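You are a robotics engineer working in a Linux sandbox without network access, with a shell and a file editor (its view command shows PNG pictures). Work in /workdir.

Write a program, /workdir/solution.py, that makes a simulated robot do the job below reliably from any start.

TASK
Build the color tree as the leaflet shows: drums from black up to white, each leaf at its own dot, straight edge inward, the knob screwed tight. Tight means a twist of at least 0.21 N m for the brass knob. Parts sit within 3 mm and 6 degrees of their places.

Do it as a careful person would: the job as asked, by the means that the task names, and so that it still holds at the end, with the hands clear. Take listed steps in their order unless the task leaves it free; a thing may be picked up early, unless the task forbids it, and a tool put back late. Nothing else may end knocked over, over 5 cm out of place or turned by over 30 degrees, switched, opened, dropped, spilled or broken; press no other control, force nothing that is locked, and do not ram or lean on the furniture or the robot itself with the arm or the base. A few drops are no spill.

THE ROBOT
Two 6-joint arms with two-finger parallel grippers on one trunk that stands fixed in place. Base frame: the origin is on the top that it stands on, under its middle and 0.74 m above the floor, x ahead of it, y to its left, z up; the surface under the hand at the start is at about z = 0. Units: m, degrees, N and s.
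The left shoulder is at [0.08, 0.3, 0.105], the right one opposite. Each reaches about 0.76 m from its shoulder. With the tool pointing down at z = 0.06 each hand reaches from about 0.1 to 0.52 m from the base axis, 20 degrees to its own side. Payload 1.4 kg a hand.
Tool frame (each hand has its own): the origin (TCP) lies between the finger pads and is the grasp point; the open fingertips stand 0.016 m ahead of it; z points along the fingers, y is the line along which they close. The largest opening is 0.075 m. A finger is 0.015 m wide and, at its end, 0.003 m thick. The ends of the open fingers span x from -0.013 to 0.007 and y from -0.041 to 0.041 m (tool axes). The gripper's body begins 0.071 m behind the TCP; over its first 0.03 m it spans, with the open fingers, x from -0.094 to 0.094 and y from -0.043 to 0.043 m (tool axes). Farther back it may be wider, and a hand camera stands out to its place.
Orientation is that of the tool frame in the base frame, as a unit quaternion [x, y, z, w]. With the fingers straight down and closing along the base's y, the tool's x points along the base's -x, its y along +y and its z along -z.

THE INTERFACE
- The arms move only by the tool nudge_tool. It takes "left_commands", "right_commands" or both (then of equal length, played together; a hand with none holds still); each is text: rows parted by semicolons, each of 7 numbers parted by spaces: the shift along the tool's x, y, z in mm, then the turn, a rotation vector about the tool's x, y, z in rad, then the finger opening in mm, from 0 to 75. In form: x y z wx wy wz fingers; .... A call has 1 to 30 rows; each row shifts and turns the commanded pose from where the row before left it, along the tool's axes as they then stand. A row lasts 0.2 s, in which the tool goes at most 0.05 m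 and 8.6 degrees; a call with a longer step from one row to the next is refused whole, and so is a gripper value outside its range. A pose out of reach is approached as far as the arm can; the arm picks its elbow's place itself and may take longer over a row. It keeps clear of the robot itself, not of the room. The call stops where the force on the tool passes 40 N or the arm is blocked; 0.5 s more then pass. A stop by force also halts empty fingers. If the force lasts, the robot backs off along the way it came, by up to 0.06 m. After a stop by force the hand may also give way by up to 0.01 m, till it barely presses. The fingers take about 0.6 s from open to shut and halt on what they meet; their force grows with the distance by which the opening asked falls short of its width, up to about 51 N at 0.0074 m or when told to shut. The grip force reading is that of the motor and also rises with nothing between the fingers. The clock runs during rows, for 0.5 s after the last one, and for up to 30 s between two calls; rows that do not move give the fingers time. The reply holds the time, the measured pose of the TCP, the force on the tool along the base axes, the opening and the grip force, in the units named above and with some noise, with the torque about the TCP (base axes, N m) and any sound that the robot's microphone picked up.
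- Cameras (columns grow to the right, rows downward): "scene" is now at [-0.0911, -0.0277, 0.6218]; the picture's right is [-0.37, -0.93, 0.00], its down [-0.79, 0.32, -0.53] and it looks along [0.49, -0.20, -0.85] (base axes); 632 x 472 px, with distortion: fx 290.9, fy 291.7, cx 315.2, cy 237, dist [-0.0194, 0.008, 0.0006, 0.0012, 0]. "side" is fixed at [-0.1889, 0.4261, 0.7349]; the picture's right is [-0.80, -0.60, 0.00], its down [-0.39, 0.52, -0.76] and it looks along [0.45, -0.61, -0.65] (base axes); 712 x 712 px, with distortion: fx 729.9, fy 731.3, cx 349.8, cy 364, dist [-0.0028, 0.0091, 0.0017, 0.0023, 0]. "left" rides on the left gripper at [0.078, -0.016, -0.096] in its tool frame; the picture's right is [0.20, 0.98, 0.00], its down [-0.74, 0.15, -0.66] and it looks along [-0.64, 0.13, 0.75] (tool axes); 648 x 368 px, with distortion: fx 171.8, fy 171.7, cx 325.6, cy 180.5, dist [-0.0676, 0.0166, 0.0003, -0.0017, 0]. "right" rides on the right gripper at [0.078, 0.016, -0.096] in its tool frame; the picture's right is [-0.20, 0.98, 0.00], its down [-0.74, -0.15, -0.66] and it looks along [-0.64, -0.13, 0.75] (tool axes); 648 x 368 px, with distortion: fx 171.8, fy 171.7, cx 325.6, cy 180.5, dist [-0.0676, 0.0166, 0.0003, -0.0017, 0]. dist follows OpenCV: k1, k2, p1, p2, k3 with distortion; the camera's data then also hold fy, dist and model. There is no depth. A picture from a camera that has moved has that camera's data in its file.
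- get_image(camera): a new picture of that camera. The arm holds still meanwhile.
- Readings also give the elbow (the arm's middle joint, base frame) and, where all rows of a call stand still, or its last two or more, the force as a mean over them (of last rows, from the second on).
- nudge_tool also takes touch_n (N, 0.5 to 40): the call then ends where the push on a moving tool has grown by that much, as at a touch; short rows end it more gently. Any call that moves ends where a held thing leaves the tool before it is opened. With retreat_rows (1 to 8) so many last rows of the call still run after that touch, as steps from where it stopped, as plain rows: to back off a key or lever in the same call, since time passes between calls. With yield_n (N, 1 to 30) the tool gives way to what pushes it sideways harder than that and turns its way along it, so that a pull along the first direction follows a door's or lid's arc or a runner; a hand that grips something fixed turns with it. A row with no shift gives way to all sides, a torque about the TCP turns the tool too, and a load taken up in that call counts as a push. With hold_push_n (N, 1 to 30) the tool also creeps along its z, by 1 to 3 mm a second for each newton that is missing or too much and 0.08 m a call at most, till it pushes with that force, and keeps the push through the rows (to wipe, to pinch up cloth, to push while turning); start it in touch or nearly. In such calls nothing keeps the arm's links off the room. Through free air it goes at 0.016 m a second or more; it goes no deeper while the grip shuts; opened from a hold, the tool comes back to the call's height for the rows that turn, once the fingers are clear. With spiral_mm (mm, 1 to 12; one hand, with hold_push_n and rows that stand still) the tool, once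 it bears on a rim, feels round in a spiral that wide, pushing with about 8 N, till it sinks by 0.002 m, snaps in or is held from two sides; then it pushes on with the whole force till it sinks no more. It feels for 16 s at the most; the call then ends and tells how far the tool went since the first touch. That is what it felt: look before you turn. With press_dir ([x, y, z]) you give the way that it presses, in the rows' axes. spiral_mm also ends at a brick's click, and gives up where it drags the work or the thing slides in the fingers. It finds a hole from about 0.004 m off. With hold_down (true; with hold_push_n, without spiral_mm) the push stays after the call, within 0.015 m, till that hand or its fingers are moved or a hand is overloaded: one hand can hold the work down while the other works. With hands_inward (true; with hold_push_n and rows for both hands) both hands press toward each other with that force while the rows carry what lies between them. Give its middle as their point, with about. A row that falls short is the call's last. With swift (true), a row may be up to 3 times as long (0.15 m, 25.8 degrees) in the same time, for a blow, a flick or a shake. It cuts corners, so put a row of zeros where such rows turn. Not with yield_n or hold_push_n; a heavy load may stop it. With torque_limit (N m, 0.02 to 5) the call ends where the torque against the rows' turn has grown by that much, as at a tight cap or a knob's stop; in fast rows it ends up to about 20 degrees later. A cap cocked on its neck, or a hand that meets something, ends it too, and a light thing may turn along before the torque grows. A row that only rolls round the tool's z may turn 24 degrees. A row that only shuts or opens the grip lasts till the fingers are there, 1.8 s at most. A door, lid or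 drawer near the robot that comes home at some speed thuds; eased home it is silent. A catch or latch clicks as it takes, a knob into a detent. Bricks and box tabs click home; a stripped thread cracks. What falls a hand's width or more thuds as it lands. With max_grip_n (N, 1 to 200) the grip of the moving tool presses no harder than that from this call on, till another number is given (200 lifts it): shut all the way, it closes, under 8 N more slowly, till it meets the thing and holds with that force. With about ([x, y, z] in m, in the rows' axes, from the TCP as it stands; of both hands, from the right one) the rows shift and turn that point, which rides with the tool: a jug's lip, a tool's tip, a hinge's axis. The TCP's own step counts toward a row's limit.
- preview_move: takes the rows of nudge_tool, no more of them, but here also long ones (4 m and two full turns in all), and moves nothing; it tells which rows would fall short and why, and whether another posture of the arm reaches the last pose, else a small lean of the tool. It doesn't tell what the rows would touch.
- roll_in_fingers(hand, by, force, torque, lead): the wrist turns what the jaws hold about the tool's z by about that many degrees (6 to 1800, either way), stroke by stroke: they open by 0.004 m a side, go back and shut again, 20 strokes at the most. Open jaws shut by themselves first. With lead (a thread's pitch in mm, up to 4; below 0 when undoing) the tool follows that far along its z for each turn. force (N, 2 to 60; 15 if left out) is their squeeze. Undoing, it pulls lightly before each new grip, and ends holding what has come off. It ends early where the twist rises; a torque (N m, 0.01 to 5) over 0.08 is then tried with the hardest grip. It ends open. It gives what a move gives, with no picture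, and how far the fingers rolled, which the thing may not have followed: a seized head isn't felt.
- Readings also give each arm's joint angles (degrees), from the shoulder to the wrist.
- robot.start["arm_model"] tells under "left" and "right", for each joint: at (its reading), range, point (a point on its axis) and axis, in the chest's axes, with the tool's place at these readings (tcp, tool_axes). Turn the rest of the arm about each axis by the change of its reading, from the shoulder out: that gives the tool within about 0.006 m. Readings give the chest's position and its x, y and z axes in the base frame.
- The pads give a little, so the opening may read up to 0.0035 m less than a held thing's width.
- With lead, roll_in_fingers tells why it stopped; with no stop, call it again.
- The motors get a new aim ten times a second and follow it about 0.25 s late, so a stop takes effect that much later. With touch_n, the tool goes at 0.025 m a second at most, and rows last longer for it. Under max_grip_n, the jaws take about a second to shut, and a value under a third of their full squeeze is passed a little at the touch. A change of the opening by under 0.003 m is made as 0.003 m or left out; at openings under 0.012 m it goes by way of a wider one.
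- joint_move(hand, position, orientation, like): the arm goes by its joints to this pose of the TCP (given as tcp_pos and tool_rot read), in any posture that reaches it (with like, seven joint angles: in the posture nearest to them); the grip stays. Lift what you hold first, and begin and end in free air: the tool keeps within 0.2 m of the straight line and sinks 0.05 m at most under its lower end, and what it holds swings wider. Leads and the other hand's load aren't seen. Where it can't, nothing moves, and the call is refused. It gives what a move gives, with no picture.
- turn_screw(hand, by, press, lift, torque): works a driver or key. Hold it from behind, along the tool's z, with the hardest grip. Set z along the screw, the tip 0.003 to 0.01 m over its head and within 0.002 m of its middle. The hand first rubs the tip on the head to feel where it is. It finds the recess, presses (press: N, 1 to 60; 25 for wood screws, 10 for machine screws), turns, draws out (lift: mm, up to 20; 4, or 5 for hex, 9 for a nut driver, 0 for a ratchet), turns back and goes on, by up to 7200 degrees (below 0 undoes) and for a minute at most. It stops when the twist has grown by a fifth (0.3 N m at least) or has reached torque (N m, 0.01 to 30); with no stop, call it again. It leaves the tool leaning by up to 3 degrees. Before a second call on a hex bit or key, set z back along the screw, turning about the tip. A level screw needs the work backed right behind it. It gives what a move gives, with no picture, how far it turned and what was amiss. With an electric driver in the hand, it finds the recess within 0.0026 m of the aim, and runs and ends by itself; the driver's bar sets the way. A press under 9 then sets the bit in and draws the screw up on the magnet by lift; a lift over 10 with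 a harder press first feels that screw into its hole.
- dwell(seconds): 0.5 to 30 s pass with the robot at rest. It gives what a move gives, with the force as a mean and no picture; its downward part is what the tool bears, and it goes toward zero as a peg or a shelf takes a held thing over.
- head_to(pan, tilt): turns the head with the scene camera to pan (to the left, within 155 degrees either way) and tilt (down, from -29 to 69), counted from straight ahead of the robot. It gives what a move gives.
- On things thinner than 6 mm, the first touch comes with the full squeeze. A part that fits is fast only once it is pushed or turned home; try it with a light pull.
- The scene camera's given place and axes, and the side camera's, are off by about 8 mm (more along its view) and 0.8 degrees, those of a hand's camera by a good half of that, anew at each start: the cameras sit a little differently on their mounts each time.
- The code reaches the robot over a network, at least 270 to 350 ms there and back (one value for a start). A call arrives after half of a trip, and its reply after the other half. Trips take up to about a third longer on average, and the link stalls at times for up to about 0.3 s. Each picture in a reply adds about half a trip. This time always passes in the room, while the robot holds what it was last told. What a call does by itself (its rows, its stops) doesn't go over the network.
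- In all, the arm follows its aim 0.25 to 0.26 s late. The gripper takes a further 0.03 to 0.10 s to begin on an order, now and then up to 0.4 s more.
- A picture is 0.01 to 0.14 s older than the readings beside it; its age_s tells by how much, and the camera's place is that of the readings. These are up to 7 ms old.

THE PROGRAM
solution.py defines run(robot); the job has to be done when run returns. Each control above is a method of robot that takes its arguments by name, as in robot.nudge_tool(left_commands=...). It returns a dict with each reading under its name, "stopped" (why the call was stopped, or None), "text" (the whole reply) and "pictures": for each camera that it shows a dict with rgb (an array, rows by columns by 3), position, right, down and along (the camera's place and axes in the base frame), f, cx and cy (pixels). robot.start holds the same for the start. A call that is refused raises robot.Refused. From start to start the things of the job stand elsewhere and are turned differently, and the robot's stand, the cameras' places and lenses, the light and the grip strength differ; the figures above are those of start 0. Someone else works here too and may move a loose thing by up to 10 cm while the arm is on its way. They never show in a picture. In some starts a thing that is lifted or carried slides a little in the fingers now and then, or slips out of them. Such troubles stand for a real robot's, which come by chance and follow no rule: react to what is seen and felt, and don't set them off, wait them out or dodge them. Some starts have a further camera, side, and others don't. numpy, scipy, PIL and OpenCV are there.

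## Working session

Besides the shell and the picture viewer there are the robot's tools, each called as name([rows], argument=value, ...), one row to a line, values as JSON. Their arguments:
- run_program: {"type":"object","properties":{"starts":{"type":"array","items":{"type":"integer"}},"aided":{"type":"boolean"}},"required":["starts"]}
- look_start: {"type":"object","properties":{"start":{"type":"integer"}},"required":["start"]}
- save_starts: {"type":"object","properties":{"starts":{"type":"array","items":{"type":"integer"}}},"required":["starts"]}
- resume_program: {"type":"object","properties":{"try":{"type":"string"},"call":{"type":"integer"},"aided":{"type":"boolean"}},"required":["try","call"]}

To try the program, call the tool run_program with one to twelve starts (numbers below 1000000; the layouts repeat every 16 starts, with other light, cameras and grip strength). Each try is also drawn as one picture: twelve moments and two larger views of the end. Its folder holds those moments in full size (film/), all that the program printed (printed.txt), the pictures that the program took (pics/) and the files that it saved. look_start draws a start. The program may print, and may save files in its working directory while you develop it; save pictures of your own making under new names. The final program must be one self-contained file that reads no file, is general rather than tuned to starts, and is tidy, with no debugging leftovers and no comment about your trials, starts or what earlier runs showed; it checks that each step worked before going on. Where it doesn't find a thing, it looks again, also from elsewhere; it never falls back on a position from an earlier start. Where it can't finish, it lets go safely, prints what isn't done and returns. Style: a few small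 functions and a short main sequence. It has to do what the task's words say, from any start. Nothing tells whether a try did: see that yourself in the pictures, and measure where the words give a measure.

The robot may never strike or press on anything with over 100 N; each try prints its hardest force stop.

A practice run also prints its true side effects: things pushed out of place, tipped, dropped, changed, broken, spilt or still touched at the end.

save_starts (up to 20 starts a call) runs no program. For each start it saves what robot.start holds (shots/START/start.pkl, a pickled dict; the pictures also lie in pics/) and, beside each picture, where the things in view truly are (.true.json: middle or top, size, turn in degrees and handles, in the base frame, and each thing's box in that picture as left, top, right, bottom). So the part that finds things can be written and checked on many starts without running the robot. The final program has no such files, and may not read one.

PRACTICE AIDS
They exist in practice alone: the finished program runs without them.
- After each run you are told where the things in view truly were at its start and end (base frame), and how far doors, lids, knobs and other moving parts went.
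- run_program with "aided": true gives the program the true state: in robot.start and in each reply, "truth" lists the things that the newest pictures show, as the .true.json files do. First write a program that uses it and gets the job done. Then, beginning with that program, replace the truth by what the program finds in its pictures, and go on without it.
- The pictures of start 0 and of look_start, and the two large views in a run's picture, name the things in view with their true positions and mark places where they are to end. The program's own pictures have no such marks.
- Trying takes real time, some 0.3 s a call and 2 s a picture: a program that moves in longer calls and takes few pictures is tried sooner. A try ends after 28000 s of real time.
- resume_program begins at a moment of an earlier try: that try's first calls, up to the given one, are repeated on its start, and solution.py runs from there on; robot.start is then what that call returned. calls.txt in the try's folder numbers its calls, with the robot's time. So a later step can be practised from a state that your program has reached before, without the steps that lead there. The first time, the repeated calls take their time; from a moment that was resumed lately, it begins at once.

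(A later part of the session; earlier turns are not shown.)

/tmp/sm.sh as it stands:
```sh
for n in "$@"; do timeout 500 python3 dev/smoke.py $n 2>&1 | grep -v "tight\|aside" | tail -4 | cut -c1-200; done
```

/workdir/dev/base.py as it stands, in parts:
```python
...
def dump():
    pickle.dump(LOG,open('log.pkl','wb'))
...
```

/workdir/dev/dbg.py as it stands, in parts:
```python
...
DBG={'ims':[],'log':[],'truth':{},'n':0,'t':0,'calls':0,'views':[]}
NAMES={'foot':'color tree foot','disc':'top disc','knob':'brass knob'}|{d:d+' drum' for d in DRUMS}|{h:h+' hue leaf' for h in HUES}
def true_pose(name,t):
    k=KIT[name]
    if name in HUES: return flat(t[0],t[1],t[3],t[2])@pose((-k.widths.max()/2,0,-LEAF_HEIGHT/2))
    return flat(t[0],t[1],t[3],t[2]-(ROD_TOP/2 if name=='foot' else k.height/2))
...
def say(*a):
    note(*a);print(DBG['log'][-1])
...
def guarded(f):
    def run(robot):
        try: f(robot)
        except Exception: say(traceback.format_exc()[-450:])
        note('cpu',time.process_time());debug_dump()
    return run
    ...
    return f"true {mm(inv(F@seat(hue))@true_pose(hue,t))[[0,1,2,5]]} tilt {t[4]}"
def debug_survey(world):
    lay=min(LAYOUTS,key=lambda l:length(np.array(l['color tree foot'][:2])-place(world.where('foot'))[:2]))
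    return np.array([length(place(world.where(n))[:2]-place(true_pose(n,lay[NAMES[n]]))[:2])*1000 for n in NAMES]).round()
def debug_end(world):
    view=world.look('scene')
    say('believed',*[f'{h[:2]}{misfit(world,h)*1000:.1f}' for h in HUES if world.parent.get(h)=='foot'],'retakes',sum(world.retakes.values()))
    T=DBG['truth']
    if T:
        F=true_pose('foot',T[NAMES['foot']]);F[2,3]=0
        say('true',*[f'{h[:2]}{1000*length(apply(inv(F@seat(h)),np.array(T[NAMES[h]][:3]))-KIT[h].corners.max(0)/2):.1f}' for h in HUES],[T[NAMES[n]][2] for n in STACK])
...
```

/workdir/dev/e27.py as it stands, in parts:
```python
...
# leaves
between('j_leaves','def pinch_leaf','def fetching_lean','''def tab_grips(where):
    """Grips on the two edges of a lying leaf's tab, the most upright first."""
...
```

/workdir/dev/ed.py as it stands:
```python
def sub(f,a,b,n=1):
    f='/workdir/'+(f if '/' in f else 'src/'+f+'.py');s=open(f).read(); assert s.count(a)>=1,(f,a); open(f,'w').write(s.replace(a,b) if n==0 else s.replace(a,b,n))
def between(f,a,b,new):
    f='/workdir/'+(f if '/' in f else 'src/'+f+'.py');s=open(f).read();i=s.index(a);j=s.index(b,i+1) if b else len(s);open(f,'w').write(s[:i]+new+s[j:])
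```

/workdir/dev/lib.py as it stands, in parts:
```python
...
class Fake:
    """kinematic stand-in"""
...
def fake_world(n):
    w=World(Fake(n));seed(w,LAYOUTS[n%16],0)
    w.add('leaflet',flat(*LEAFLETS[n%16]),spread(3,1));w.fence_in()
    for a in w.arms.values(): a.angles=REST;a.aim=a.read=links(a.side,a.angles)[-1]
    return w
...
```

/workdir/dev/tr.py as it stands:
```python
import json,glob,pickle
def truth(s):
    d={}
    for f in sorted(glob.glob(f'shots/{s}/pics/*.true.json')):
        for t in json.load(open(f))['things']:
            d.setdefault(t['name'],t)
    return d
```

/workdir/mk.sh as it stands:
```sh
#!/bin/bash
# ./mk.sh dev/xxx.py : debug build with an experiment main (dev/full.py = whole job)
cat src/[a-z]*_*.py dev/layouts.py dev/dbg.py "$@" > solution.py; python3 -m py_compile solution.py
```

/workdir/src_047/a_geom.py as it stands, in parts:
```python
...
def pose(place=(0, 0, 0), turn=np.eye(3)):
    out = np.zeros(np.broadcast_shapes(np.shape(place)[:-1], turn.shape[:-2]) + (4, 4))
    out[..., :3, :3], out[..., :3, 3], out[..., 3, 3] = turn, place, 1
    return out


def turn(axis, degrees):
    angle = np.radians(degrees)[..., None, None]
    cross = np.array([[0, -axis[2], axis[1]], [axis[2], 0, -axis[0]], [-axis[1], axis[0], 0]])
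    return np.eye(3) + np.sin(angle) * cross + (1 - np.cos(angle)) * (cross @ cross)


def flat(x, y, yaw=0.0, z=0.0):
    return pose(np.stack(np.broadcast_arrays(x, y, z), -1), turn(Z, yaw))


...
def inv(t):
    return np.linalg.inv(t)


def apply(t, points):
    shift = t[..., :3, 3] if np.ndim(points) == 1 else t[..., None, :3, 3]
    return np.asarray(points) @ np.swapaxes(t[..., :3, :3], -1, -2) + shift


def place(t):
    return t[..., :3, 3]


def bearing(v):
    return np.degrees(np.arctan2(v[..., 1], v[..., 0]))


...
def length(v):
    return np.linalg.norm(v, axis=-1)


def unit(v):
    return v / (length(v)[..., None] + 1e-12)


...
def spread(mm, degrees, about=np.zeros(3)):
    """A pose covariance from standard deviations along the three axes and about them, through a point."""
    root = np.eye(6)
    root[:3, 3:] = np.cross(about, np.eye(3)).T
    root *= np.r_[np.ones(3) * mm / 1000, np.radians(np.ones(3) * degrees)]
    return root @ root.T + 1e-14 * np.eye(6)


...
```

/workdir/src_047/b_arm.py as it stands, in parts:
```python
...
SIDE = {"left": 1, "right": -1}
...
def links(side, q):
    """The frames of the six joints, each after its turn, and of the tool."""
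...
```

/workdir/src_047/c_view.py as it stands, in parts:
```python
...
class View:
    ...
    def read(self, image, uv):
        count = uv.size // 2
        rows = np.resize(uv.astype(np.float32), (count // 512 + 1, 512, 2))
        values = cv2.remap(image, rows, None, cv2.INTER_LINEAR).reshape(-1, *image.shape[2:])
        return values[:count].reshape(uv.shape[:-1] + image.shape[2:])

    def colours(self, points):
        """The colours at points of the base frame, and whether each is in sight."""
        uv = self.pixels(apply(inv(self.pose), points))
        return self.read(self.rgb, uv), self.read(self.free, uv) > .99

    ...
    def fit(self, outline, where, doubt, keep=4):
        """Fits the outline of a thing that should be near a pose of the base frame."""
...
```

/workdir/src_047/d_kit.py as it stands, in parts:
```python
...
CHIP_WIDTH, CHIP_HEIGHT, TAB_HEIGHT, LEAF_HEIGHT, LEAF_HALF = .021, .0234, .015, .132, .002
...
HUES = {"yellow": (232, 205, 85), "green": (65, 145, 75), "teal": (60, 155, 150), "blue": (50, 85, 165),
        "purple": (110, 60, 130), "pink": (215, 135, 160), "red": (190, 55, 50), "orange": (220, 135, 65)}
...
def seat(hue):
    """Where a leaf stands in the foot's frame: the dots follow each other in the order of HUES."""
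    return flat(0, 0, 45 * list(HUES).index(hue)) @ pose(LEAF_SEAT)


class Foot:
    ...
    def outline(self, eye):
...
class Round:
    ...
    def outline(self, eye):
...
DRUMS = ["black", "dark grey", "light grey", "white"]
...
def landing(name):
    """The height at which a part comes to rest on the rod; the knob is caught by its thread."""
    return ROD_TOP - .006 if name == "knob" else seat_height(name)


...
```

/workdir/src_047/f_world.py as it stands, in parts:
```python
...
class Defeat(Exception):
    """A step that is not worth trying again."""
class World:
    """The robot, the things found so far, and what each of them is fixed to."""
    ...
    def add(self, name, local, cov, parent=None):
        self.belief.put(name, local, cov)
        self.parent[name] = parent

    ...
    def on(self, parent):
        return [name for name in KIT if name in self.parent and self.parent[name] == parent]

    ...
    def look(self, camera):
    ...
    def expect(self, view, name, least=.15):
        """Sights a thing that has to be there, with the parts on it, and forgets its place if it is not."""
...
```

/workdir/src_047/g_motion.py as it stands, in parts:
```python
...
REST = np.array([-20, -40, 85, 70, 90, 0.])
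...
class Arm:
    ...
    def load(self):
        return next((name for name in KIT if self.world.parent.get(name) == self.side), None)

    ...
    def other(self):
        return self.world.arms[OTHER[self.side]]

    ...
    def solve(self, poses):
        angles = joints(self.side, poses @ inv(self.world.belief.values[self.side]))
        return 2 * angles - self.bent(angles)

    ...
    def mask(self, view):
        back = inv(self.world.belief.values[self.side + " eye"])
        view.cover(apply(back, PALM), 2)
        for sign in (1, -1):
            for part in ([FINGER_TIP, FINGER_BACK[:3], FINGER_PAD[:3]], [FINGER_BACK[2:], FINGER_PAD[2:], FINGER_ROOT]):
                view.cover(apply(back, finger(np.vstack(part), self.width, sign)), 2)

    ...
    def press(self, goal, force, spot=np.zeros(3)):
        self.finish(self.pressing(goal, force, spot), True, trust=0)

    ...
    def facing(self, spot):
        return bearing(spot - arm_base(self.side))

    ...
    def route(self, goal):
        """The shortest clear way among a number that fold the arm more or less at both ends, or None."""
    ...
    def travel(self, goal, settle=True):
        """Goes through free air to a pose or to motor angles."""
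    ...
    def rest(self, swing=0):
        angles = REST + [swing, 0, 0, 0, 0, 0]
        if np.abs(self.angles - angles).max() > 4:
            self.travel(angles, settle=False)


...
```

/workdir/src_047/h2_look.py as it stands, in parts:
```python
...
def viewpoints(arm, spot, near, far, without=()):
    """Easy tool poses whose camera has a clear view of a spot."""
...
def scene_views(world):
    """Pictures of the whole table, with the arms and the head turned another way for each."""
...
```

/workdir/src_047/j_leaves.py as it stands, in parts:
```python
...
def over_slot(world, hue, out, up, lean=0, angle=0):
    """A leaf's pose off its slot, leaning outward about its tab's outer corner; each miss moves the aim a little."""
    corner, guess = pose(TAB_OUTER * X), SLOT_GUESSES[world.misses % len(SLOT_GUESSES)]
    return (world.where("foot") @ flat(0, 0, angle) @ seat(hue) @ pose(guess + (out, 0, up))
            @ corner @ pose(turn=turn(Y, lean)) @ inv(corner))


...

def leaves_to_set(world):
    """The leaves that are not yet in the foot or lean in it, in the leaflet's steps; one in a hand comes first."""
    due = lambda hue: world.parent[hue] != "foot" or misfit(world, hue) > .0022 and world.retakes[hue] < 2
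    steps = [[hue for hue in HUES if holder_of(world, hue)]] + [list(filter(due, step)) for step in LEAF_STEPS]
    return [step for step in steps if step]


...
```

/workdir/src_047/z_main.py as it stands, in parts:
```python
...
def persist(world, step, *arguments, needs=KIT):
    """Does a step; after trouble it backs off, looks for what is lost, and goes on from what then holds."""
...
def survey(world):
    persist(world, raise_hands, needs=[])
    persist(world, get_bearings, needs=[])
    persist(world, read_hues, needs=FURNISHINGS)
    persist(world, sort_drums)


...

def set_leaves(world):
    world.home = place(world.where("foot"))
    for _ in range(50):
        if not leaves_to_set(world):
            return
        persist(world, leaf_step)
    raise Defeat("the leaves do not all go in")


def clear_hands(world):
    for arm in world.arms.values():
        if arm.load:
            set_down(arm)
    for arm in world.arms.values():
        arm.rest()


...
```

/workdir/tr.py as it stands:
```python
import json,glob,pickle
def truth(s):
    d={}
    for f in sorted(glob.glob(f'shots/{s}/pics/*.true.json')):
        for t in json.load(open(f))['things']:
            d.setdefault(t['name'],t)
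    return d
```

View /workdir/v/a.png

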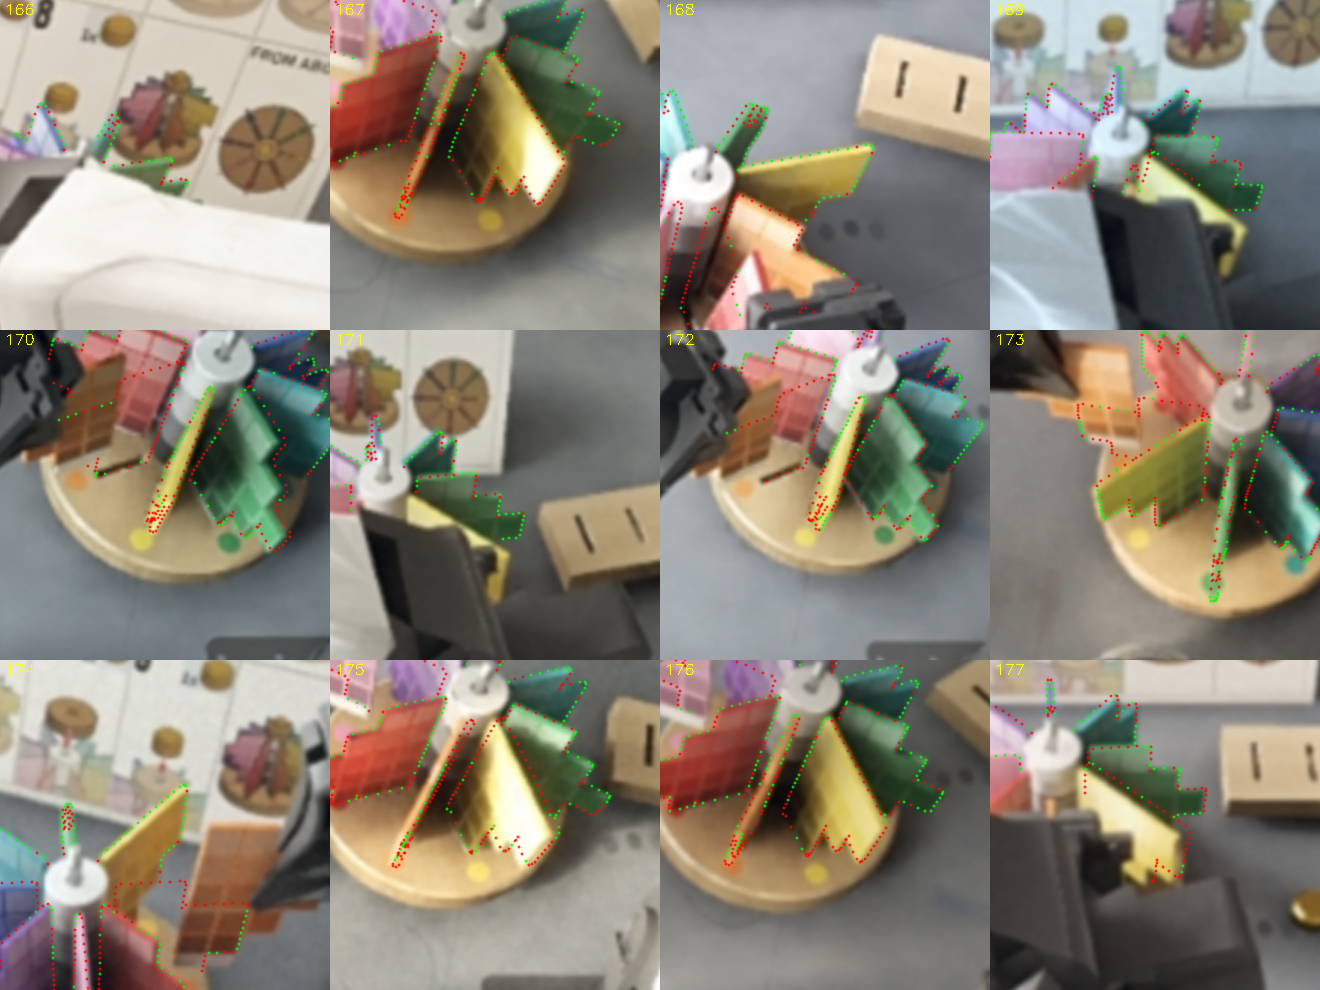

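```bash
cd /workdir && cat > /tmp/t8.py <<'E'
exec(open('/workdir/dev/lib.py').read())
note=say=debug_fit=debug_look=lambda *a,**k:None
ORD='green red purple yellow blue pink orange teal'.split()
def loadp(f):
    p=json.load(open(f+'.json'));p['rgb']=cv2.imread(f+'.png')[...,::-1];return p
TIPS=pose(turn=turn(X,np.array([0,2.7,-2.7])));res=[]
for l in open('/tmp/r047.txt').readlines()[int(sys.argv[1])::2]:
    r=np.array(l.split(),float);st=int(r[0]);F=flat(r[1]/1000,r[2]/1000,r[3]);L=dict(zip(ORD,r[4:].reshape(8,3)))
    names={int(f.split('/')[-1].split('_')[0]):f[:-4] for f in glob.glob(f'runs/047_start{st}/pics/*.png')}
    last=max(n for n in names if 'scene' in names[n]);w=World(Fake(0))
    true=np.array([apply(inv(F@seat(h)),np.r_[L[h][:2]/1000,.078])[1]*1000 for h in HUES])
    for n in sorted(n for n in names if n==last or n>last+8):
        cam=names[n].split('_')[-1];v=View(loadp(names[n]));v.camera=cam
        w.add('foot',F,spread(1,1))
        for d in DRUMS+['disc']*(n>last+20): w.add(d,pose(Z*landing(d)),spread([.5,.5,1],.5),'foot')
        for h in HUES: w.add(h,seat(h),spread(.3,1),'foot')
        for s,a in w.arms.items(): a.angles=REST;a.width=.045
        if cam in SIDE: w.arms[cam].mask(v)
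        O=np.vstack([w.outline(v,'foot',F)]+[np.c_[apply(seat(h),o[:,:3]),o[:,3:6]@seat(h)[:3,:3].T,o[:,6:9]@seat(h)[:3,:3].T,o[:,9:]] for h in HUES for o in [w.outline(v,h,F@seat(h))]])
        if v.colours(apply(F,O[:,:3]))[1].mean()<.5: continue
        f=v.fit(O,F,spread(5,1.5,apply(inv(F),place(v.pose)))+spread(2,1),4)
        if f.match<.2: continue
        v.pose=F@inv(f.seen)
        S=np.array([[v.fit(w.outline(v,h,T),T,spread(.4,.5),2).score for T in F@seat(h)@TIPS] for h in HUES])
        res.append((st,n-last,cam,f.match,place(v.pose)-place(F),S,true))
pickle.dump(res,open(f'/tmp/t8_{sys.argv[1]}.pkl','wb'))
E
(python3 /tmp/t8.py 0 & python3 /tmp/t8.py 1; wait) 2>&1 | tail -5; cat > /tmp/t9.py <<'E'
import pickle,numpy as np
np.set_printoptions(precision=0,suppress=True,linewidth=200,formatter={'float':lambda x:f'{x:5.1f}'})
R=sum((pickle.load(open(f'/tmp/t8_{i}.pkl','rb')) for i in (0,1)),[])
for st in range(166,178):
    r=[x for x in R if x[0]==st];print(st,'true      ',r[0][6],len(r))
    hand=[x for x in r if x[2]!='scene'];S=np.mean([x[5] for x in hand],0);print('    hand mean ',S[:,1:].max(1)-S[:,0]);print('    hand worst',np.max([x[5][:,1:].max(1)-x[5][:,0] for x in hand],0))
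    for x in r:
        if x[2]=='scene' or st in (168,172,173) and x[1]<45: print(f'    {x[1]:2d} {x[2]:6s} ',x[5][:,1:].max(1)-x[5][:,0])
E
python3 /tmp/t9.py | head -70
```

```text
166 true       [ -0.0   0.3   0.4   0.3   0.9   1.2  -0.0  -0.2] 8
    hand mean  [-12.0  -7.9  -4.8  -4.1  -5.5  -4.3  -8.9  -8.7]
    hand worst [  0.0   0.0   0.0   0.0   0.9  -1.5  -5.3  -1.0]
167 true       [  0.4  -0.0   0.1  -0.0  -0.5  -1.3  -0.2  -0.4] 10
    hand mean  [ -2.0  -6.6 -10.5  -8.6  -1.3  -3.2 -13.4  -7.4]
    hand worst [  4.8   0.0   0.0   0.0   1.2   0.1  -4.8  -1.9]
     0 scene   [ -7.2  -3.1  -8.4 -12.0  -9.0   0.2 -19.8 -15.1]
168 true       [ -0.8  -0.2  -0.5  -0.2   0.4  -2.5   0.2  -0.5] 10
    hand mean  [-13.8 -10.9  -2.8  -0.7  -4.6   3.4  -9.6  -4.7]
    hand worst [  0.0   0.0   0.3   1.5   0.4   7.6  -7.5   4.5]
     0 scene   [-14.5  -6.9 -11.1  -8.7  -7.4  -0.2  -1.5  -1.0]
    15 right   [  0.0   0.0   0.0   0.0  -1.8   1.1  -8.2   4.5]
169 true       [  0.2   0.3  -0.2  -0.7   0.2  -0.7   0.2   0.3] 9
    hand mean  [ -6.8 -10.0  -9.8  -5.2  -0.7  -6.4 -11.9  -4.2]
    hand worst [  1.3  -1.4   0.0   0.0   0.3   0.0  -5.1   1.0]
170 true       [  0.2   0.3   0.3  -0.3  -0.2   0.6   0.7   0.6] 10
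    hand mean  [ -8.0  -8.4  -6.5 -14.5 -10.7  -3.2  -6.0   3.8]
    hand worst [ -3.6   0.7   0.0   0.0   0.0   0.5   1.9  10.3]
     0 scene   [-12.0   0.3  -5.2 -11.6  -4.8  -9.4  -8.5   2.4]
171 true       [ -0.0   0.3   0.2   0.2   0.6   0.2  -0.8  -0.8] 9
    hand mean  [ -9.0  -8.3  -3.6  -4.5  -3.4  -4.7 -10.6  -8.1]
    hand worst [ -1.8   0.3   0.0   0.0   0.0   0.0  -1.0  -0.9]
172 true       [ -0.2  -1.1  -1.3  -0.7  -0.5  -3.3   0.4  -0.1] 10
    hand mean  [ -7.4  -9.7  -6.6 -15.7  -8.9   2.2  -2.9 -11.5]
    hand worst [ -4.2   3.1   0.0   0.0   0.0  10.0   1.7  -3.0]
     0 scene   [ -8.6  -0.1  -7.0 -11.0  -4.7   6.7  -9.6  -0.9]
    15 left    [ -4.2   3.1   0.0   0.0   0.0   0.0   1.7 -16.5]
    30 right   [ -6.8 -13.0  -4.4 -20.1  -9.8  -0.0  -7.5  -9.9]
    32 right   [ -7.2  -9.3  -6.5 -19.1  -5.6  -1.5   0.7 -15.6]
    38 right   [ -5.0 -11.7  -4.7 -18.1  -9.8   2.3  -5.6 -12.3]
173 true       [ -2.1   0.5   0.4   0.5   0.2   0.5   0.2   0.5] 13
    hand mean  [  5.0  -4.8  -4.7  -5.5  -3.9  -3.8  -6.8 -10.5]
    hand worst [  8.6   0.1   0.0   0.0   0.0   0.0   5.3   0.0]
     0 scene   [  4.6 -11.9  -6.5  -8.1 -12.2 -12.4 -13.1  -0.2]
    15 left    [  6.8  -1.1   0.0   0.0   0.0   0.0   5.3 -10.3]
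    17 left    [  7.0  -0.3   0.0   0.0   0.0   0.0  -7.8 -13.0]
    19 left    [  1.0  -1.5   0.0   0.0   0.0   0.0   1.5 -17.3]
    27 left    [ -4.4   0.1   0.0   0.0   0.0   0.0  -5.5 -12.6]
    39 left    [  6.5  -2.9  -7.4  -5.8  -0.0  -3.0 -12.9 -13.8]
    42 left    [  8.6  -4.9  -7.1  -3.2   0.0  -3.1 -14.5 -15.6]
174 true       [ -0.2  -0.1  -0.0  -0.7  -0.5   0.3  -0.5   0.3] 10
    hand mean  [ -2.1  -5.5 -12.0 -11.1 -10.3  -3.8  -9.2 -13.3]
    hand worst [  1.0   0.0   0.0   0.0   0.0   0.0  -0.5  -9.9]
     0 scene   [ -7.7  -4.4  -4.1  -2.1  -6.0  -1.1  -8.7   4.7]
175 true       [ -0.1  -0.1  -0.5  -0.9  -0.9  -1.4   0.1  -0.1] 14
    hand mean  [ -2.8  -4.6  -9.8  -8.3  -1.5  -2.6 -10.2  -9.4]
    hand worst [  3.6   0.0   0.0   0.0   0.1   0.1   0.0   0.4]
     0 scene   [  1.3  -2.2 -10.5  -8.6  -9.4  -1.4 -15.0   5.8]
176 true       [ -0.1   1.0   0.8   0.1  -0.3   0.1  -0.1  -0.4] 12
    hand mean  [ -7.8  -5.9 -11.8  -8.7  -1.1  -2.3 -14.0  -7.5]
    hand worst [  1.7   0.3   0.0   0.0   1.0  -0.3  -3.3  -2.5]
     0 scene   [ -6.7  -5.1 -10.5 -10.8  -9.9   2.7 -16.9 -10.6]
177 true       [  0.1   0.5   0.6   0.5   0.1  -0.5  -0.7  -0.5] 9
    hand mean  [ -8.1  -8.6  -5.1  -2.4  -3.8  -6.4  -9.7  -5.7]
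    hand worst [ -5.8   0.6   0.0   1.8   0.1   0.0  -4.2  -0.1]
```

```bash
cd /workdir/dev && python3 - <<'E'
from ed import *
sub('j_leaves','''def leaves_to_set(world):''','''def tree_views(world):
    """Pictures of the tree from above: from two sides with each hand's camera, and from the head."""
    spot = apply(world.where("foot"), Z * LEAF_HEIGHT)
    for arm in world.arms.values():
        arm.other.rest()
        poses = viewpoints(arm, spot, .15, .25, ["foot", *world.on("foot")])
        eyes = unit(place(poses @ arm.mount) - spot) @ turn(Z, arm.facing(spot))
        for side in (Y, -Y)[:len(poses)]:
            arm.travel(poses[(eyes @ (2 * Z + side)).argmax()])
            yield world.look(arm.side)
    yield next(scene_views(world))


def find_tipped(world):
    """A leaf may tip against a wall of its slot as the foot is moved; several views vote on which have."""
    tips, votes = pose(turn=turn(X, np.array([0, 2.7, -2.7]))), {hue: np.array([3., 0, 0]) for hue in HUES}
    for view in tree_views(world):
        world.expect(view, "foot")
        for hue in HUES:
            votes[hue] += [view.fit(world.outline(view, hue, where), where, spread(.4, .5), 2).score
                           for where in world.where("foot") @ seat(hue) @ tips]
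        note("votes", view.n, view.camera, np.array([v[1:].max() - v[0] for v in votes.values()]))  #DBG
    say("tipped", np.array([v[1:].max() - v[0] for v in votes.values()]), debug_sides(view))  #DBG
    for hue in HUES:
        if votes[hue].argmax():
            world.add(hue, seat(hue) @ tips[votes[hue].argmax()], spread(.4, .5), "foot")
    return leaves_to_set(world)


def leaves_to_set(world):''')
between('z_main','def set_leaves(','def clear_hands(','''def set_due_leaves(world):
    for _ in range(50):
        if not leaves_to_set(world):
            return
        persist(world, leaf_step)
    raise Defeat("the leaves do not all go in")


def set_leaves(world):
    world.home = place(world.where("foot"))
    set_due_leaves(world)
    for _ in range(3):
        if not persist(world, find_tipped):
            break
        set_due_leaves(world)


''')
sub('dev/dbg.py','def debug_survey(','''def debug_sides(view):
    T=DBG['truth']
    if NAMES['foot'] not in T: return ''
    F=true_pose('foot',T[NAMES['foot']]);F[2,3]=0
    return f"true {np.array([apply(inv(F@seat(h)),np.array(T[NAMES[h]][:3]))[1]*1000 for h in HUES])} tilt {[round(T[NAMES[h]][4]) for h in HUES]}"
def debug_survey(''')
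E
cd .. && cat > dev/tip.py <<'E'
def run(robot):
    world=World(robot);survey(world)
    for drum in DRUMS: persist(world,stack,drum)
    real=globals()['press_leaf'];rng=np.random.default_rng(int(abs(place(world.where('foot'))[0])*1e5))
    todo=dict(zip(rng.choice(list(HUES),4,replace=False),(3,-3,3,-3)));say('tip',[(str(h),a) for h,a in todo.items()])
    def tipping(arm,hue,force,out,up,lean=0):
        r=real(arm,hue,force,out,up,lean)
        if force==(0,0) and hue in todo:
            arm.press(over_slot(world,hue,out,up)@pose(turn=turn(X,todo.pop(hue)))@inv(world.belief.values[hue]),0*Z)
        return r
    globals()['press_leaf']=tipping
    world.retakes=dict.fromkeys(HUES,2);world.home=place(world.where('foot'));set_due_leaves(world)
    world.retakes=dict.fromkeys(HUES,0)
    for h in HUES: world.add(h,seat(h),spread(.3,.4),'foot')
    set_leaves(world);debug_end(world)
run=guarded(run)
E
(bash /tmp/sm.sh 0 & bash /tmp/sm.sh 6; wait); cat > /tmp/t10.py <<'E'
exec(open('/workdir/dev/lib.py').read())
for n in range(16):
    w=fake_world(n)
    for d in DRUMS: w.add(d,pose(Z*landing(d)),spread(.5,.5),'foot')
    for h in HUES: w.add(h,seat(h),spread(.3,1),'foot')
    spot=apply(w.where('foot'),Z*LEAF_HEIGHT);o=''
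    for arm in w.arms.values():
        arm.opening=arm.width=.025
        poses=viewpoints(arm,spot,.15,.25,['foot',*w.on('foot')]);eyes=unit(place(poses@arm.mount)-spot)@turn(Z,arm.facing(spot));o+=f' | {arm.side} {len(poses)}'
        for side in (Y,-Y)[:len(poses)]:
            k=(eyes@(2*Z+side)).argmax();e=place(poses[k]@arm.mount)-spot;q=arm.solve(poses[k]);ok=arm.route(q) is not None
            o+=f' az{bearing(e):.0f} el{np.degrees(np.arcsin(unit(e)[2])):.0f} d{length(e):.2f} {"" if ok else "NOWAY"}';arm.angles=q;arm.aim=arm.read=links(arm.side,q)[-1]
        arm.angles=REST
    print(n,o,flush=True)
E
python3 /tmp/t10.py 2>&1 | head -20
```

```text
  File "/workdir/src/j_leaves.py", line 174, in find_tipped
    note("votes", view.n, view.camera, np.array([v[1:].max() - v[0] for v in votes.values()]))  #DBG
                  ^^^^^^
AttributeError: 'View' object has no attribute 'n'
  File "/workdir/src/j_leaves.py", line 174, in find_tipped
    note("votes", view.n, view.camera, np.array([v[1:].max() - v[0] for v in votes.values()]))  #DBG
                  ^^^^^^
AttributeError: 'View' object has no attribute 'n'
0  | left 166 az72 el30 d0.18  az159 el34 d0.15  | right 282 az141 el49 d0.19  az-96 el49 d0.17 
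1  | left 288 az83 el40 d0.16  az-166 el45 d0.18  | right 282 az166 el45 d0.15  az-93 el42 d0.19 
2  | left 96 az86 el23 d0.23  az159 el34 d0.19  | right 331 az126 el40 d0.19  az-89 el42 d0.17 
3  | left 290 az69 el40 d0.16  az180 el45 d0.18  | right 341 az161 el48 d0.19  az-62 el42 d0.17 
4  | left 247 az74 el32 d0.17  az-176 el42 d0.19  | right 309 az159 el45 d0.15  az-87 el41 d0.20 
5  | left 35 az97 el26 d0.25  az142 el30 d0.24  | right 336 az117 el40 d0.19  az-98 el42 d0.17 
6  | left 241 az80 el32 d0.17  az-165 el39 d0.19  | right 249 az171 el43 d0.15  az-95 el38 d0.16 
7  | left 174 az73 el30 d0.18  az149 el42 d0.24  | right 300 az142 el48 d0.19  az-95 el49 d0.17 
8  | left 267 az62 el40 d0.16  az167 el42 d0.19  | right 317 az158 el48 d0.19  az-79 el49 d0.17 
9  | left 210 az89 el39 d0.17  az-174 el34 d0.21  | right 330 az139 el40 d0.19  az-76 el42 d0.17 
10  | left 159 az66 el30 d0.18  az154 el34 d0.15  | right 164 az152 el65 d0.16  az-95 el49 d0.17 
11  | left 267 az82 el40 d0.16  az-173 el43 d0.19  | right 287 az162 el45 d0.15  az-77 el34 d0.17 
12  | left 156 az68 el30 d0.18  az156 el34 d0.15  | right 207 az151 el65 d0.16  az-75 el55 d0.15 
13  | left 289 az72 el53 d0.17  az171 el44 d0.18  | right 302 az175 el48 d0.19  az-62 el49 d0.17 
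14  | left 308 az72 el39 d0.16  az-137 el56 d0.15  | right 172 az-164 el34 d0.20  az-80 el33 d0.23 
15  | left 173 az67 el30 d0.18  az144 el40 d0.19  | right 201 az153 el65 d0.16  az-72 el55 d0.15 
```

```bash
cd /workdir && sed -i 's/note("votes", view.n, view.camera/note("votes", view.camera/' src/j_leaves.py && (bash /tmp/sm.sh 0 & bash /tmp/sm.sh 6; wait) && ./mk.sh dev/tip.py
```

```text
[1316s c536] tipped [-3. -3. -3. -3. -3. -3. -3. -3.] 
The colour tree is built.
layout 0 robot time 1831 cpu 65
[1241s c510] tipped [-3. -3. -3. -3. -3. -3. -3. -3.] 
The colour tree is built.
layout 6 robot time 1796 cpu 64
```

run_program(starts=[172,168,174,167], aided=true)

```text
start 172: the program ran to its end; ended at 1648 s after 648 calls; force stops 0; side effects: none; picture: runs/048_start172/film.png
truly, at the start (base frame, m): color tree foot middle [0.255, -0.187, 0.087], turned 114.0 degrees; black drum middle [0.22, -0.381, 0.016], turned 137.0 degrees; dark grey drum middle [0.165, -0.007, 0.014], turned -36.0 degrees; light grey drum middle [0.122, -0.436, 0.016], turned 3.0 degrees; white drum middle [0.256, -0.008, 0.015], turned -97.0 degrees; green hue leaf middle [0.386, 0.161, 0.075], turned 6.0 degrees; red hue leaf middle [0.39, 0.115, 0.076], turned 6.0 degrees; purple hue leaf middle [0.395, 0.069, 0.076], turned 6.0 degrees; yellow hue leaf middle [0.4, 0.023, 0.075], turned 6.0 degrees; blue hue leaf middle [0.405, -0.393, 0.076], turned -2.0 degrees; pink hue leaf middle [0.404, -0.439, 0.075], turned -2.0 degrees; orange hue leaf middle [0.402, -0.485, 0.075], turned -2.0 degrees; teal hue leaf middle [0.39, -0.53, 0.075], turned -2.0 degrees; top disc middle [0.126, 0.159, 0.007], turned 91.0 degrees; brass knob middle [0.249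, -0.59, 0.009], turned 11.0 degrees; leaf holder middle [0.372, 0.09, 0.012], turned -84.0 degrees
truly, at the end (base frame, m): color tree foot middle [0.238, -0.19, 0.087], turned 102.0 degrees; black drum middle [0.239, -0.19, 0.042], turned -117.0 degrees; dark grey drum middle [0.238, -0.19, 0.071], turned -96.0 degrees; light grey drum middle [0.239, -0.19, 0.101], turned 127.0 degrees; white drum middle [0.238, -0.19, 0.132], turned -135.0 degrees; green hue leaf middle [0.183, -0.155, 0.078], turned 147.0 degrees; red hue leaf middle [0.303, -0.176, 0.078], turned 12.0 degrees; purple hue leaf middle [0.252, -0.254, 0.078], turned -78.0 degrees; yellow hue leaf middle [0.224, -0.126, 0.078], turned 102.0 degrees; blue hue leaf middle [0.203, -0.246, 0.078], turned -123.0 degrees; pink hue leaf middle [0.294, -0.226, 0.078], turned -33.0 degrees; orange hue leaf middle [0.274, -0.135, 0.078], turned 57.0 degrees; teal hue leaf middle [0.184, -0.202, 0.078], turned -168.0 degrees; top disc middle [0.126, 0.159, 0.007], turned 91.0 degrees; brass knob middle [0.249, -0.59, 0.009], turned 11.0 degrees; set square middle [0.069, 0.619, 0.187], turned 104.0 degrees
[217s c77] aside light grey ('right', -77, np.int64(-15))
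[336s c131] tip [('purple', 3), ('blue', -3), ('green', 3), ('yellow', -3)]
[1428s c561] tipped [ 26.3  10.6 -40.  -48.8  14.7 -20.5 -27.2  17.3] true [ 3.9 -3.3 -0.   0.3 -2.8  0.3 -0.5  3.4] tilt [3, 3, 1, 0, 3, 1, 1, 3]
[1468s c573] retake green 3.408
[1505s c587] retake yellow 3.500
[1570s c610] retake orange 2.799
[1644s c635] tipped [-46.  -59.1 -36.3 -37.7 -38.1 -32.9 -53.6 -59.6] true [ 0.4  0.6  0.5  1.1  0.4  0.3  0.2 -0.2] tilt [1, 1, 1, 0, 1, 1, 1, 1]
[1644s c636] believed ye0.6 gr0.2 te0.2 bl0.5 pu0.1 pi0.2 re0.3 or0.4 retakes 3
[1644s c636] true ye0.6 gr1.0 te0.5 bl1.1 pu0.6 pi0.6 re0.5 or0.4 [0.042, 0.071, 0.101, 0.132, 0.007, 0.009]

start 168: the program ran to its end; ended at 1834 s after 694 calls; force stops 1, the hardest at 43 N; side effects: none; picture: runs/048_start168/film.png
truly, at the start (base frame, m): color tree foot middle [0.253, -0.093, 0.087], turned 5.0 degrees; black drum middle [0.226, -0.294, 0.016], turned -97.0 degrees; dark grey drum middle [0.134, 0.123, 0.014], turned -153.0 degrees; light grey drum middle [0.197, -0.416, 0.016], turned 57.0 degrees; white drum middle [0.175, 0.056, 0.015], turned -156.0 degrees; green hue leaf middle [0.496, 0.23, 0.075], turned -19.0 degrees; red hue leaf middle [0.481, 0.186, 0.076], turned -19.0 degrees; purple hue leaf middle [0.466, 0.143, 0.076], turned -19.0 degrees; yellow hue leaf middle [0.452, 0.099, 0.075], turned -19.0 degrees; blue hue leaf middle [0.447, -0.296, 0.076], turned -18.0 degrees; pink hue leaf middle [0.433, -0.34, 0.075], turned -18.0 degrees; orange hue leaf middle [0.419, -0.384, 0.075], turned -18.0 degrees; teal hue leaf middle [0.395, -0.424, 0.075], turned -18.0 degrees; top disc middle [0.188, 0.318, 0.007], turned -63.0 degrees; brass knob middle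 [0.229, -0.48, 0.009], turned 23.0 degrees; leaf holder middle [0.454, 0.171, 0.012], turned -109.0 degrees
truly, at the end (base frame, m): color tree foot middle [0.234, -0.093, 0.087], turned 70.0 degrees; black drum middle [0.234, -0.093, 0.042], turned 81.0 degrees; dark grey drum middle [0.234, -0.093, 0.071], turned -139.0 degrees; light grey drum middle [0.234, -0.092, 0.101], turned -84.0 degrees; white drum middle [0.234, -0.092, 0.132], turned -116.0 degrees; green hue leaf middle [0.206, -0.033, 0.078], turned 115.0 degrees; red hue leaf middle [0.262, -0.152, 0.078], turned -66.0 degrees; purple hue leaf middle [0.212, -0.154, 0.078], turned -110.0 degrees; yellow hue leaf middle [0.257, -0.03, 0.078], turned 70.0 degrees; blue hue leaf middle [0.174, -0.12, 0.078], turned -155.0 degrees; pink hue leaf middle [0.296, -0.115, 0.078], turned -20.0 degrees; orange hue leaf middle [0.294, -0.065, 0.078], turned 25.0 degrees; teal hue leaf middle [0.182, -0.074, 0.078], turned 160.0 degrees; top disc middle [0.188, 0.318, 0.007], turned -63.0 degrees; brass knob middle [0.229, -0.48, 0.009], turned 23.0 degrees; set square middle [0.069, 0.719, 0.187], turned 104.0 degrees
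[319s c120] tip [('yellow', 3), ('orange', -3), ('blue', 3), ('red', -3)]
[1529s c585]   ! right [] stopped in row 4 (right hand): the force on the tool passed its limit 
Trouble: the foot is not where it was
[1717s c647] tipped [ 67.2 -54.1 -55.4 -54.4 -59.8 -22.2  -1.6 -53.4] true [ -3.4  -0.9  -0.7   0.   -0.3  47.1 -46.6   0. ] tilt [3, 1, 1, 1, 1, 1, 0, 1]
[1756s c658] retake yellow 3.361
[1831s c682] tipped [-61.7 -51.7 -58.8 -36.9 -29.8 -38.3  -6.4 -61.5] true [ -0.1   0.   -0.1  -0.9   0.2  46.9 -45.9   0. ] tilt [1, 1, 1, 1, 1, 1, 0, 1]
[1831s c683] believed ye0.4 gr0.4 te0.2 bl0.1 pu0.2 pi0.1 re0.0 or0.1 retakes 1
[1831s c683] true ye1.1 gr0.2 te0.2 bl0.9 pu1.2 pi50.9 re49.8 or0.2 [0.042, 0.071, 0.101, 0.132, 0.007, 0.009]

start 174: the program ran to its end; ended at 1685 s after 658 calls; force stops 0; side effects: none; picture: runs/048_start174/film.png
truly, at the start (base frame, m): color tree foot middle [0.304, 0.154, 0.087], turned 89.0 degrees; black drum middle [0.246, -0.038, 0.016], turned -165.0 degrees; dark grey drum middle [0.167, 0.356, 0.014], turned 23.0 degrees; light grey drum middle [0.192, -0.183, 0.016], turned 11.0 degrees; white drum middle [0.24, 0.376, 0.015], turned -30.0 degrees; green hue leaf middle [0.403, 0.454, 0.075], turned 6.0 degrees; red hue leaf middle [0.408, 0.408, 0.076], turned 6.0 degrees; purple hue leaf middle [0.413, 0.362, 0.076], turned 6.0 degrees; yellow hue leaf middle [0.418, 0.317, 0.075], turned 6.0 degrees; blue hue leaf middle [0.385, -0.048, 0.076], turned -13.0 degrees; pink hue leaf middle [0.375, -0.093, 0.075], turned -13.0 degrees; orange hue leaf middle [0.365, -0.138, 0.075], turned -13.0 degrees; teal hue leaf middle [0.344, -0.18, 0.075], turned -13.0 degrees; top disc middle [-0.004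, 0.461, 0.007], turned 28.0 degrees; brass knob middle [0.213, -0.25, 0.009], turned -15.0 degrees; leaf holder middle [0.39, 0.383, 0.012], turned -84.0 degrees
truly, at the end (base frame, m): color tree foot middle [0.297, 0.16, 0.087], turned -30.0 degrees; black drum middle [0.297, 0.159, 0.042], turned 106.0 degrees; dark grey drum middle [0.297, 0.159, 0.071], turned -40.0 degrees; light grey drum middle [0.297, 0.159, 0.101], turned -34.0 degrees; white drum middle [0.297, 0.159, 0.132], turned 118.0 degrees; green hue leaf middle [0.36, 0.177, 0.078], turned 15.0 degrees; red hue leaf middle [0.263, 0.103, 0.078], turned -120.0 degrees; purple hue leaf middle [0.24, 0.193, 0.078], turned 150.0 degrees; yellow hue leaf middle [0.354, 0.126, 0.078], turned -30.0 degrees; blue hue leaf middle [0.279, 0.223, 0.078], turned 105.0 degrees; pink hue leaf middle [0.233, 0.143, 0.078], turned -165.0 degrees; orange hue leaf middle [0.313, 0.096, 0.078], turned -75.0 degrees; teal hue leaf middle [0.325, 0.207, 0.078], turned 60.0 degrees; top disc middle [-0.004, 0.461, 0.007], turned 28.0 degrees; brass knob middle [0.213, -0.25, 0.009], turned -15.0 degrees; leaf holder middle [0.39, 0.383, 0.012], turned -84.0 degrees
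[194s c67] aside dark grey ('left', -43, np.int64(-5))
[378s c142] tip [('blue', 3), ('yellow', -3), ('orange', 3), ('teal', -3)]
[1401s c550] tipped [ 31.3 -34.7  37.3 -33.7 -30.3 -18.  -47.6  58.2] true [ 3.8  0.5  4.1  1.4  1.   0.1 -0.3 -3.1] tilt [3, 1, 3, 1, 1, 1, 1, 2]
[1448s c564] retake teal 2.777
[1521s c589] retake yellow 3.403
[1598s c615] retake pink 3.215
[1682s c642] tipped [-38.5 -37.2 -43.5 -35.3 -33.  -11.1 -50.6 -47.6] true [-0.9  0.1 -0.7  1.1 -0.1 -0.1 -0.9 -1.1] tilt [1, 1, 1, 1, 1, 1, 1, 1]
[1682s c643] believed ye0.4 gr0.1 te0.4 bl0.0 pu0.3 pi0.1 re0.1 or0.1 retakes 3
[1682s c643] true ye1.0 gr0.8 te1.1 bl1.2 pu0.2 pi0.3 re1.0 or1.1 [0.042, 0.071, 0.101, 0.132, 0.007, 0.009]

start 167: the program ran to its end; ended at 1583 s after 622 calls; force stops 0; side effects: none; picture: runs/048_start167/film.png
truly, at the start (base frame, m): color tree foot middle [0.294, -0.16, 0.087], turned -176.0 degrees; black drum middle [0.294, -0.411, 0.016], turned 91.0 degrees; dark grey drum middle [0.255, 0.068, 0.014], turned 175.0 degrees; light grey drum middle [0.282, -0.307, 0.016], turned -97.0 degrees; white drum middle [0.184, -0.009, 0.015], turned 32.0 degrees; green hue leaf middle [0.415, 0.155, 0.075], turned 16.0 degrees; red hue leaf middle [0.427, 0.111, 0.076], turned 16.0 degrees; purple hue leaf middle [0.44, 0.067, 0.076], turned 16.0 degrees; yellow hue leaf middle [0.453, 0.023, 0.075], turned 16.0 degrees; blue hue leaf middle [0.423, -0.348, 0.076], turned 14.0 degrees; pink hue leaf middle [0.434, -0.392, 0.075], turned 14.0 degrees; orange hue leaf middle [0.445, -0.437, 0.075], turned 14.0 degrees; teal hue leaf middle [0.446, -0.484, 0.075], turned 14.0 degrees; top disc middle [0.223, 0.202, 0.007], turned -86.0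 degrees; brass knob middle [0.14, -0.479, 0.009], turned -39.0 degrees; leaf holder middle [0.413, 0.083, 0.012], turned -74.0 degrees
truly, at the end (base frame, m): color tree foot middle [0.279, -0.161, 0.087], turned 108.0 degrees; black drum middle [0.278, -0.162, 0.042], turned 79.0 degrees; dark grey drum middle [0.279, -0.162, 0.071], turned 66.0 degrees; light grey drum middle [0.279, -0.162, 0.101], turned 149.0 degrees; white drum middle [0.279, -0.161, 0.132], turned -81.0 degrees; green hue leaf middle [0.22, -0.131, 0.078], turned 153.0 degrees; red hue leaf middle [0.341, -0.141, 0.078], turned 18.0 degrees; purple hue leaf middle [0.299, -0.224, 0.078], turned -72.0 degrees; yellow hue leaf middle [0.259, -0.099, 0.078], turned 108.0 degrees; blue hue leaf middle [0.249, -0.22, 0.078], turned -117.0 degrees; pink hue leaf middle [0.337, -0.192, 0.078], turned -27.0 degrees; orange hue leaf middle [0.309, -0.103, 0.078], turned 63.0 degrees; teal hue leaf middle [0.226, -0.178, 0.078], turned -162.0 degrees; top disc middle [0.223, 0.202, 0.007], turned -86.0 degrees; brass knob middle [0.14, -0.479, 0.009], turned -39.0 degrees; leaf holder middle [0.419, -0.42, 0.012], turned -76.0 degrees
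[300s c116] tip [('teal', 3), ('orange', -3), ('blue', 3), ('green', -3)]
[1394s c550] tipped [-27.1  26.3  40.7 -46.8 -42.4 -35.3 -73.4  27. ] true [ 0.6  3.4 -2.1 -0.2  0.6 -0.2  0.6  4.3] tilt [1, 3, 3, 0, 1, 1, 0, 3]
[1434s c561] retake green 3.138
[1507s c586] retake orange 3.329
[1580s c611] tipped [-37.  -45.9 -36.6 -35.8 -46.  -40.9 -50.  -56.3] true [-0.1  0.1 -0.2  0.1 -0.4 -1.3 -0.1 -0.4] tilt [1, 1, 1, 0, 1, 1, 0, 1]
[1580s c612] believed ye0.4 gr0.5 te0.1 bl0.3 pu0.2 pi0.1 re0.1 or0.5 retakes 2
[1580s c612] true ye0.9 gr0.2 te0.3 bl0.2 pu0.5 pi1.3 re0.9 or0.8 [0.042, 0.071, 0.101, 0.132, 0.007, 0.009]
```

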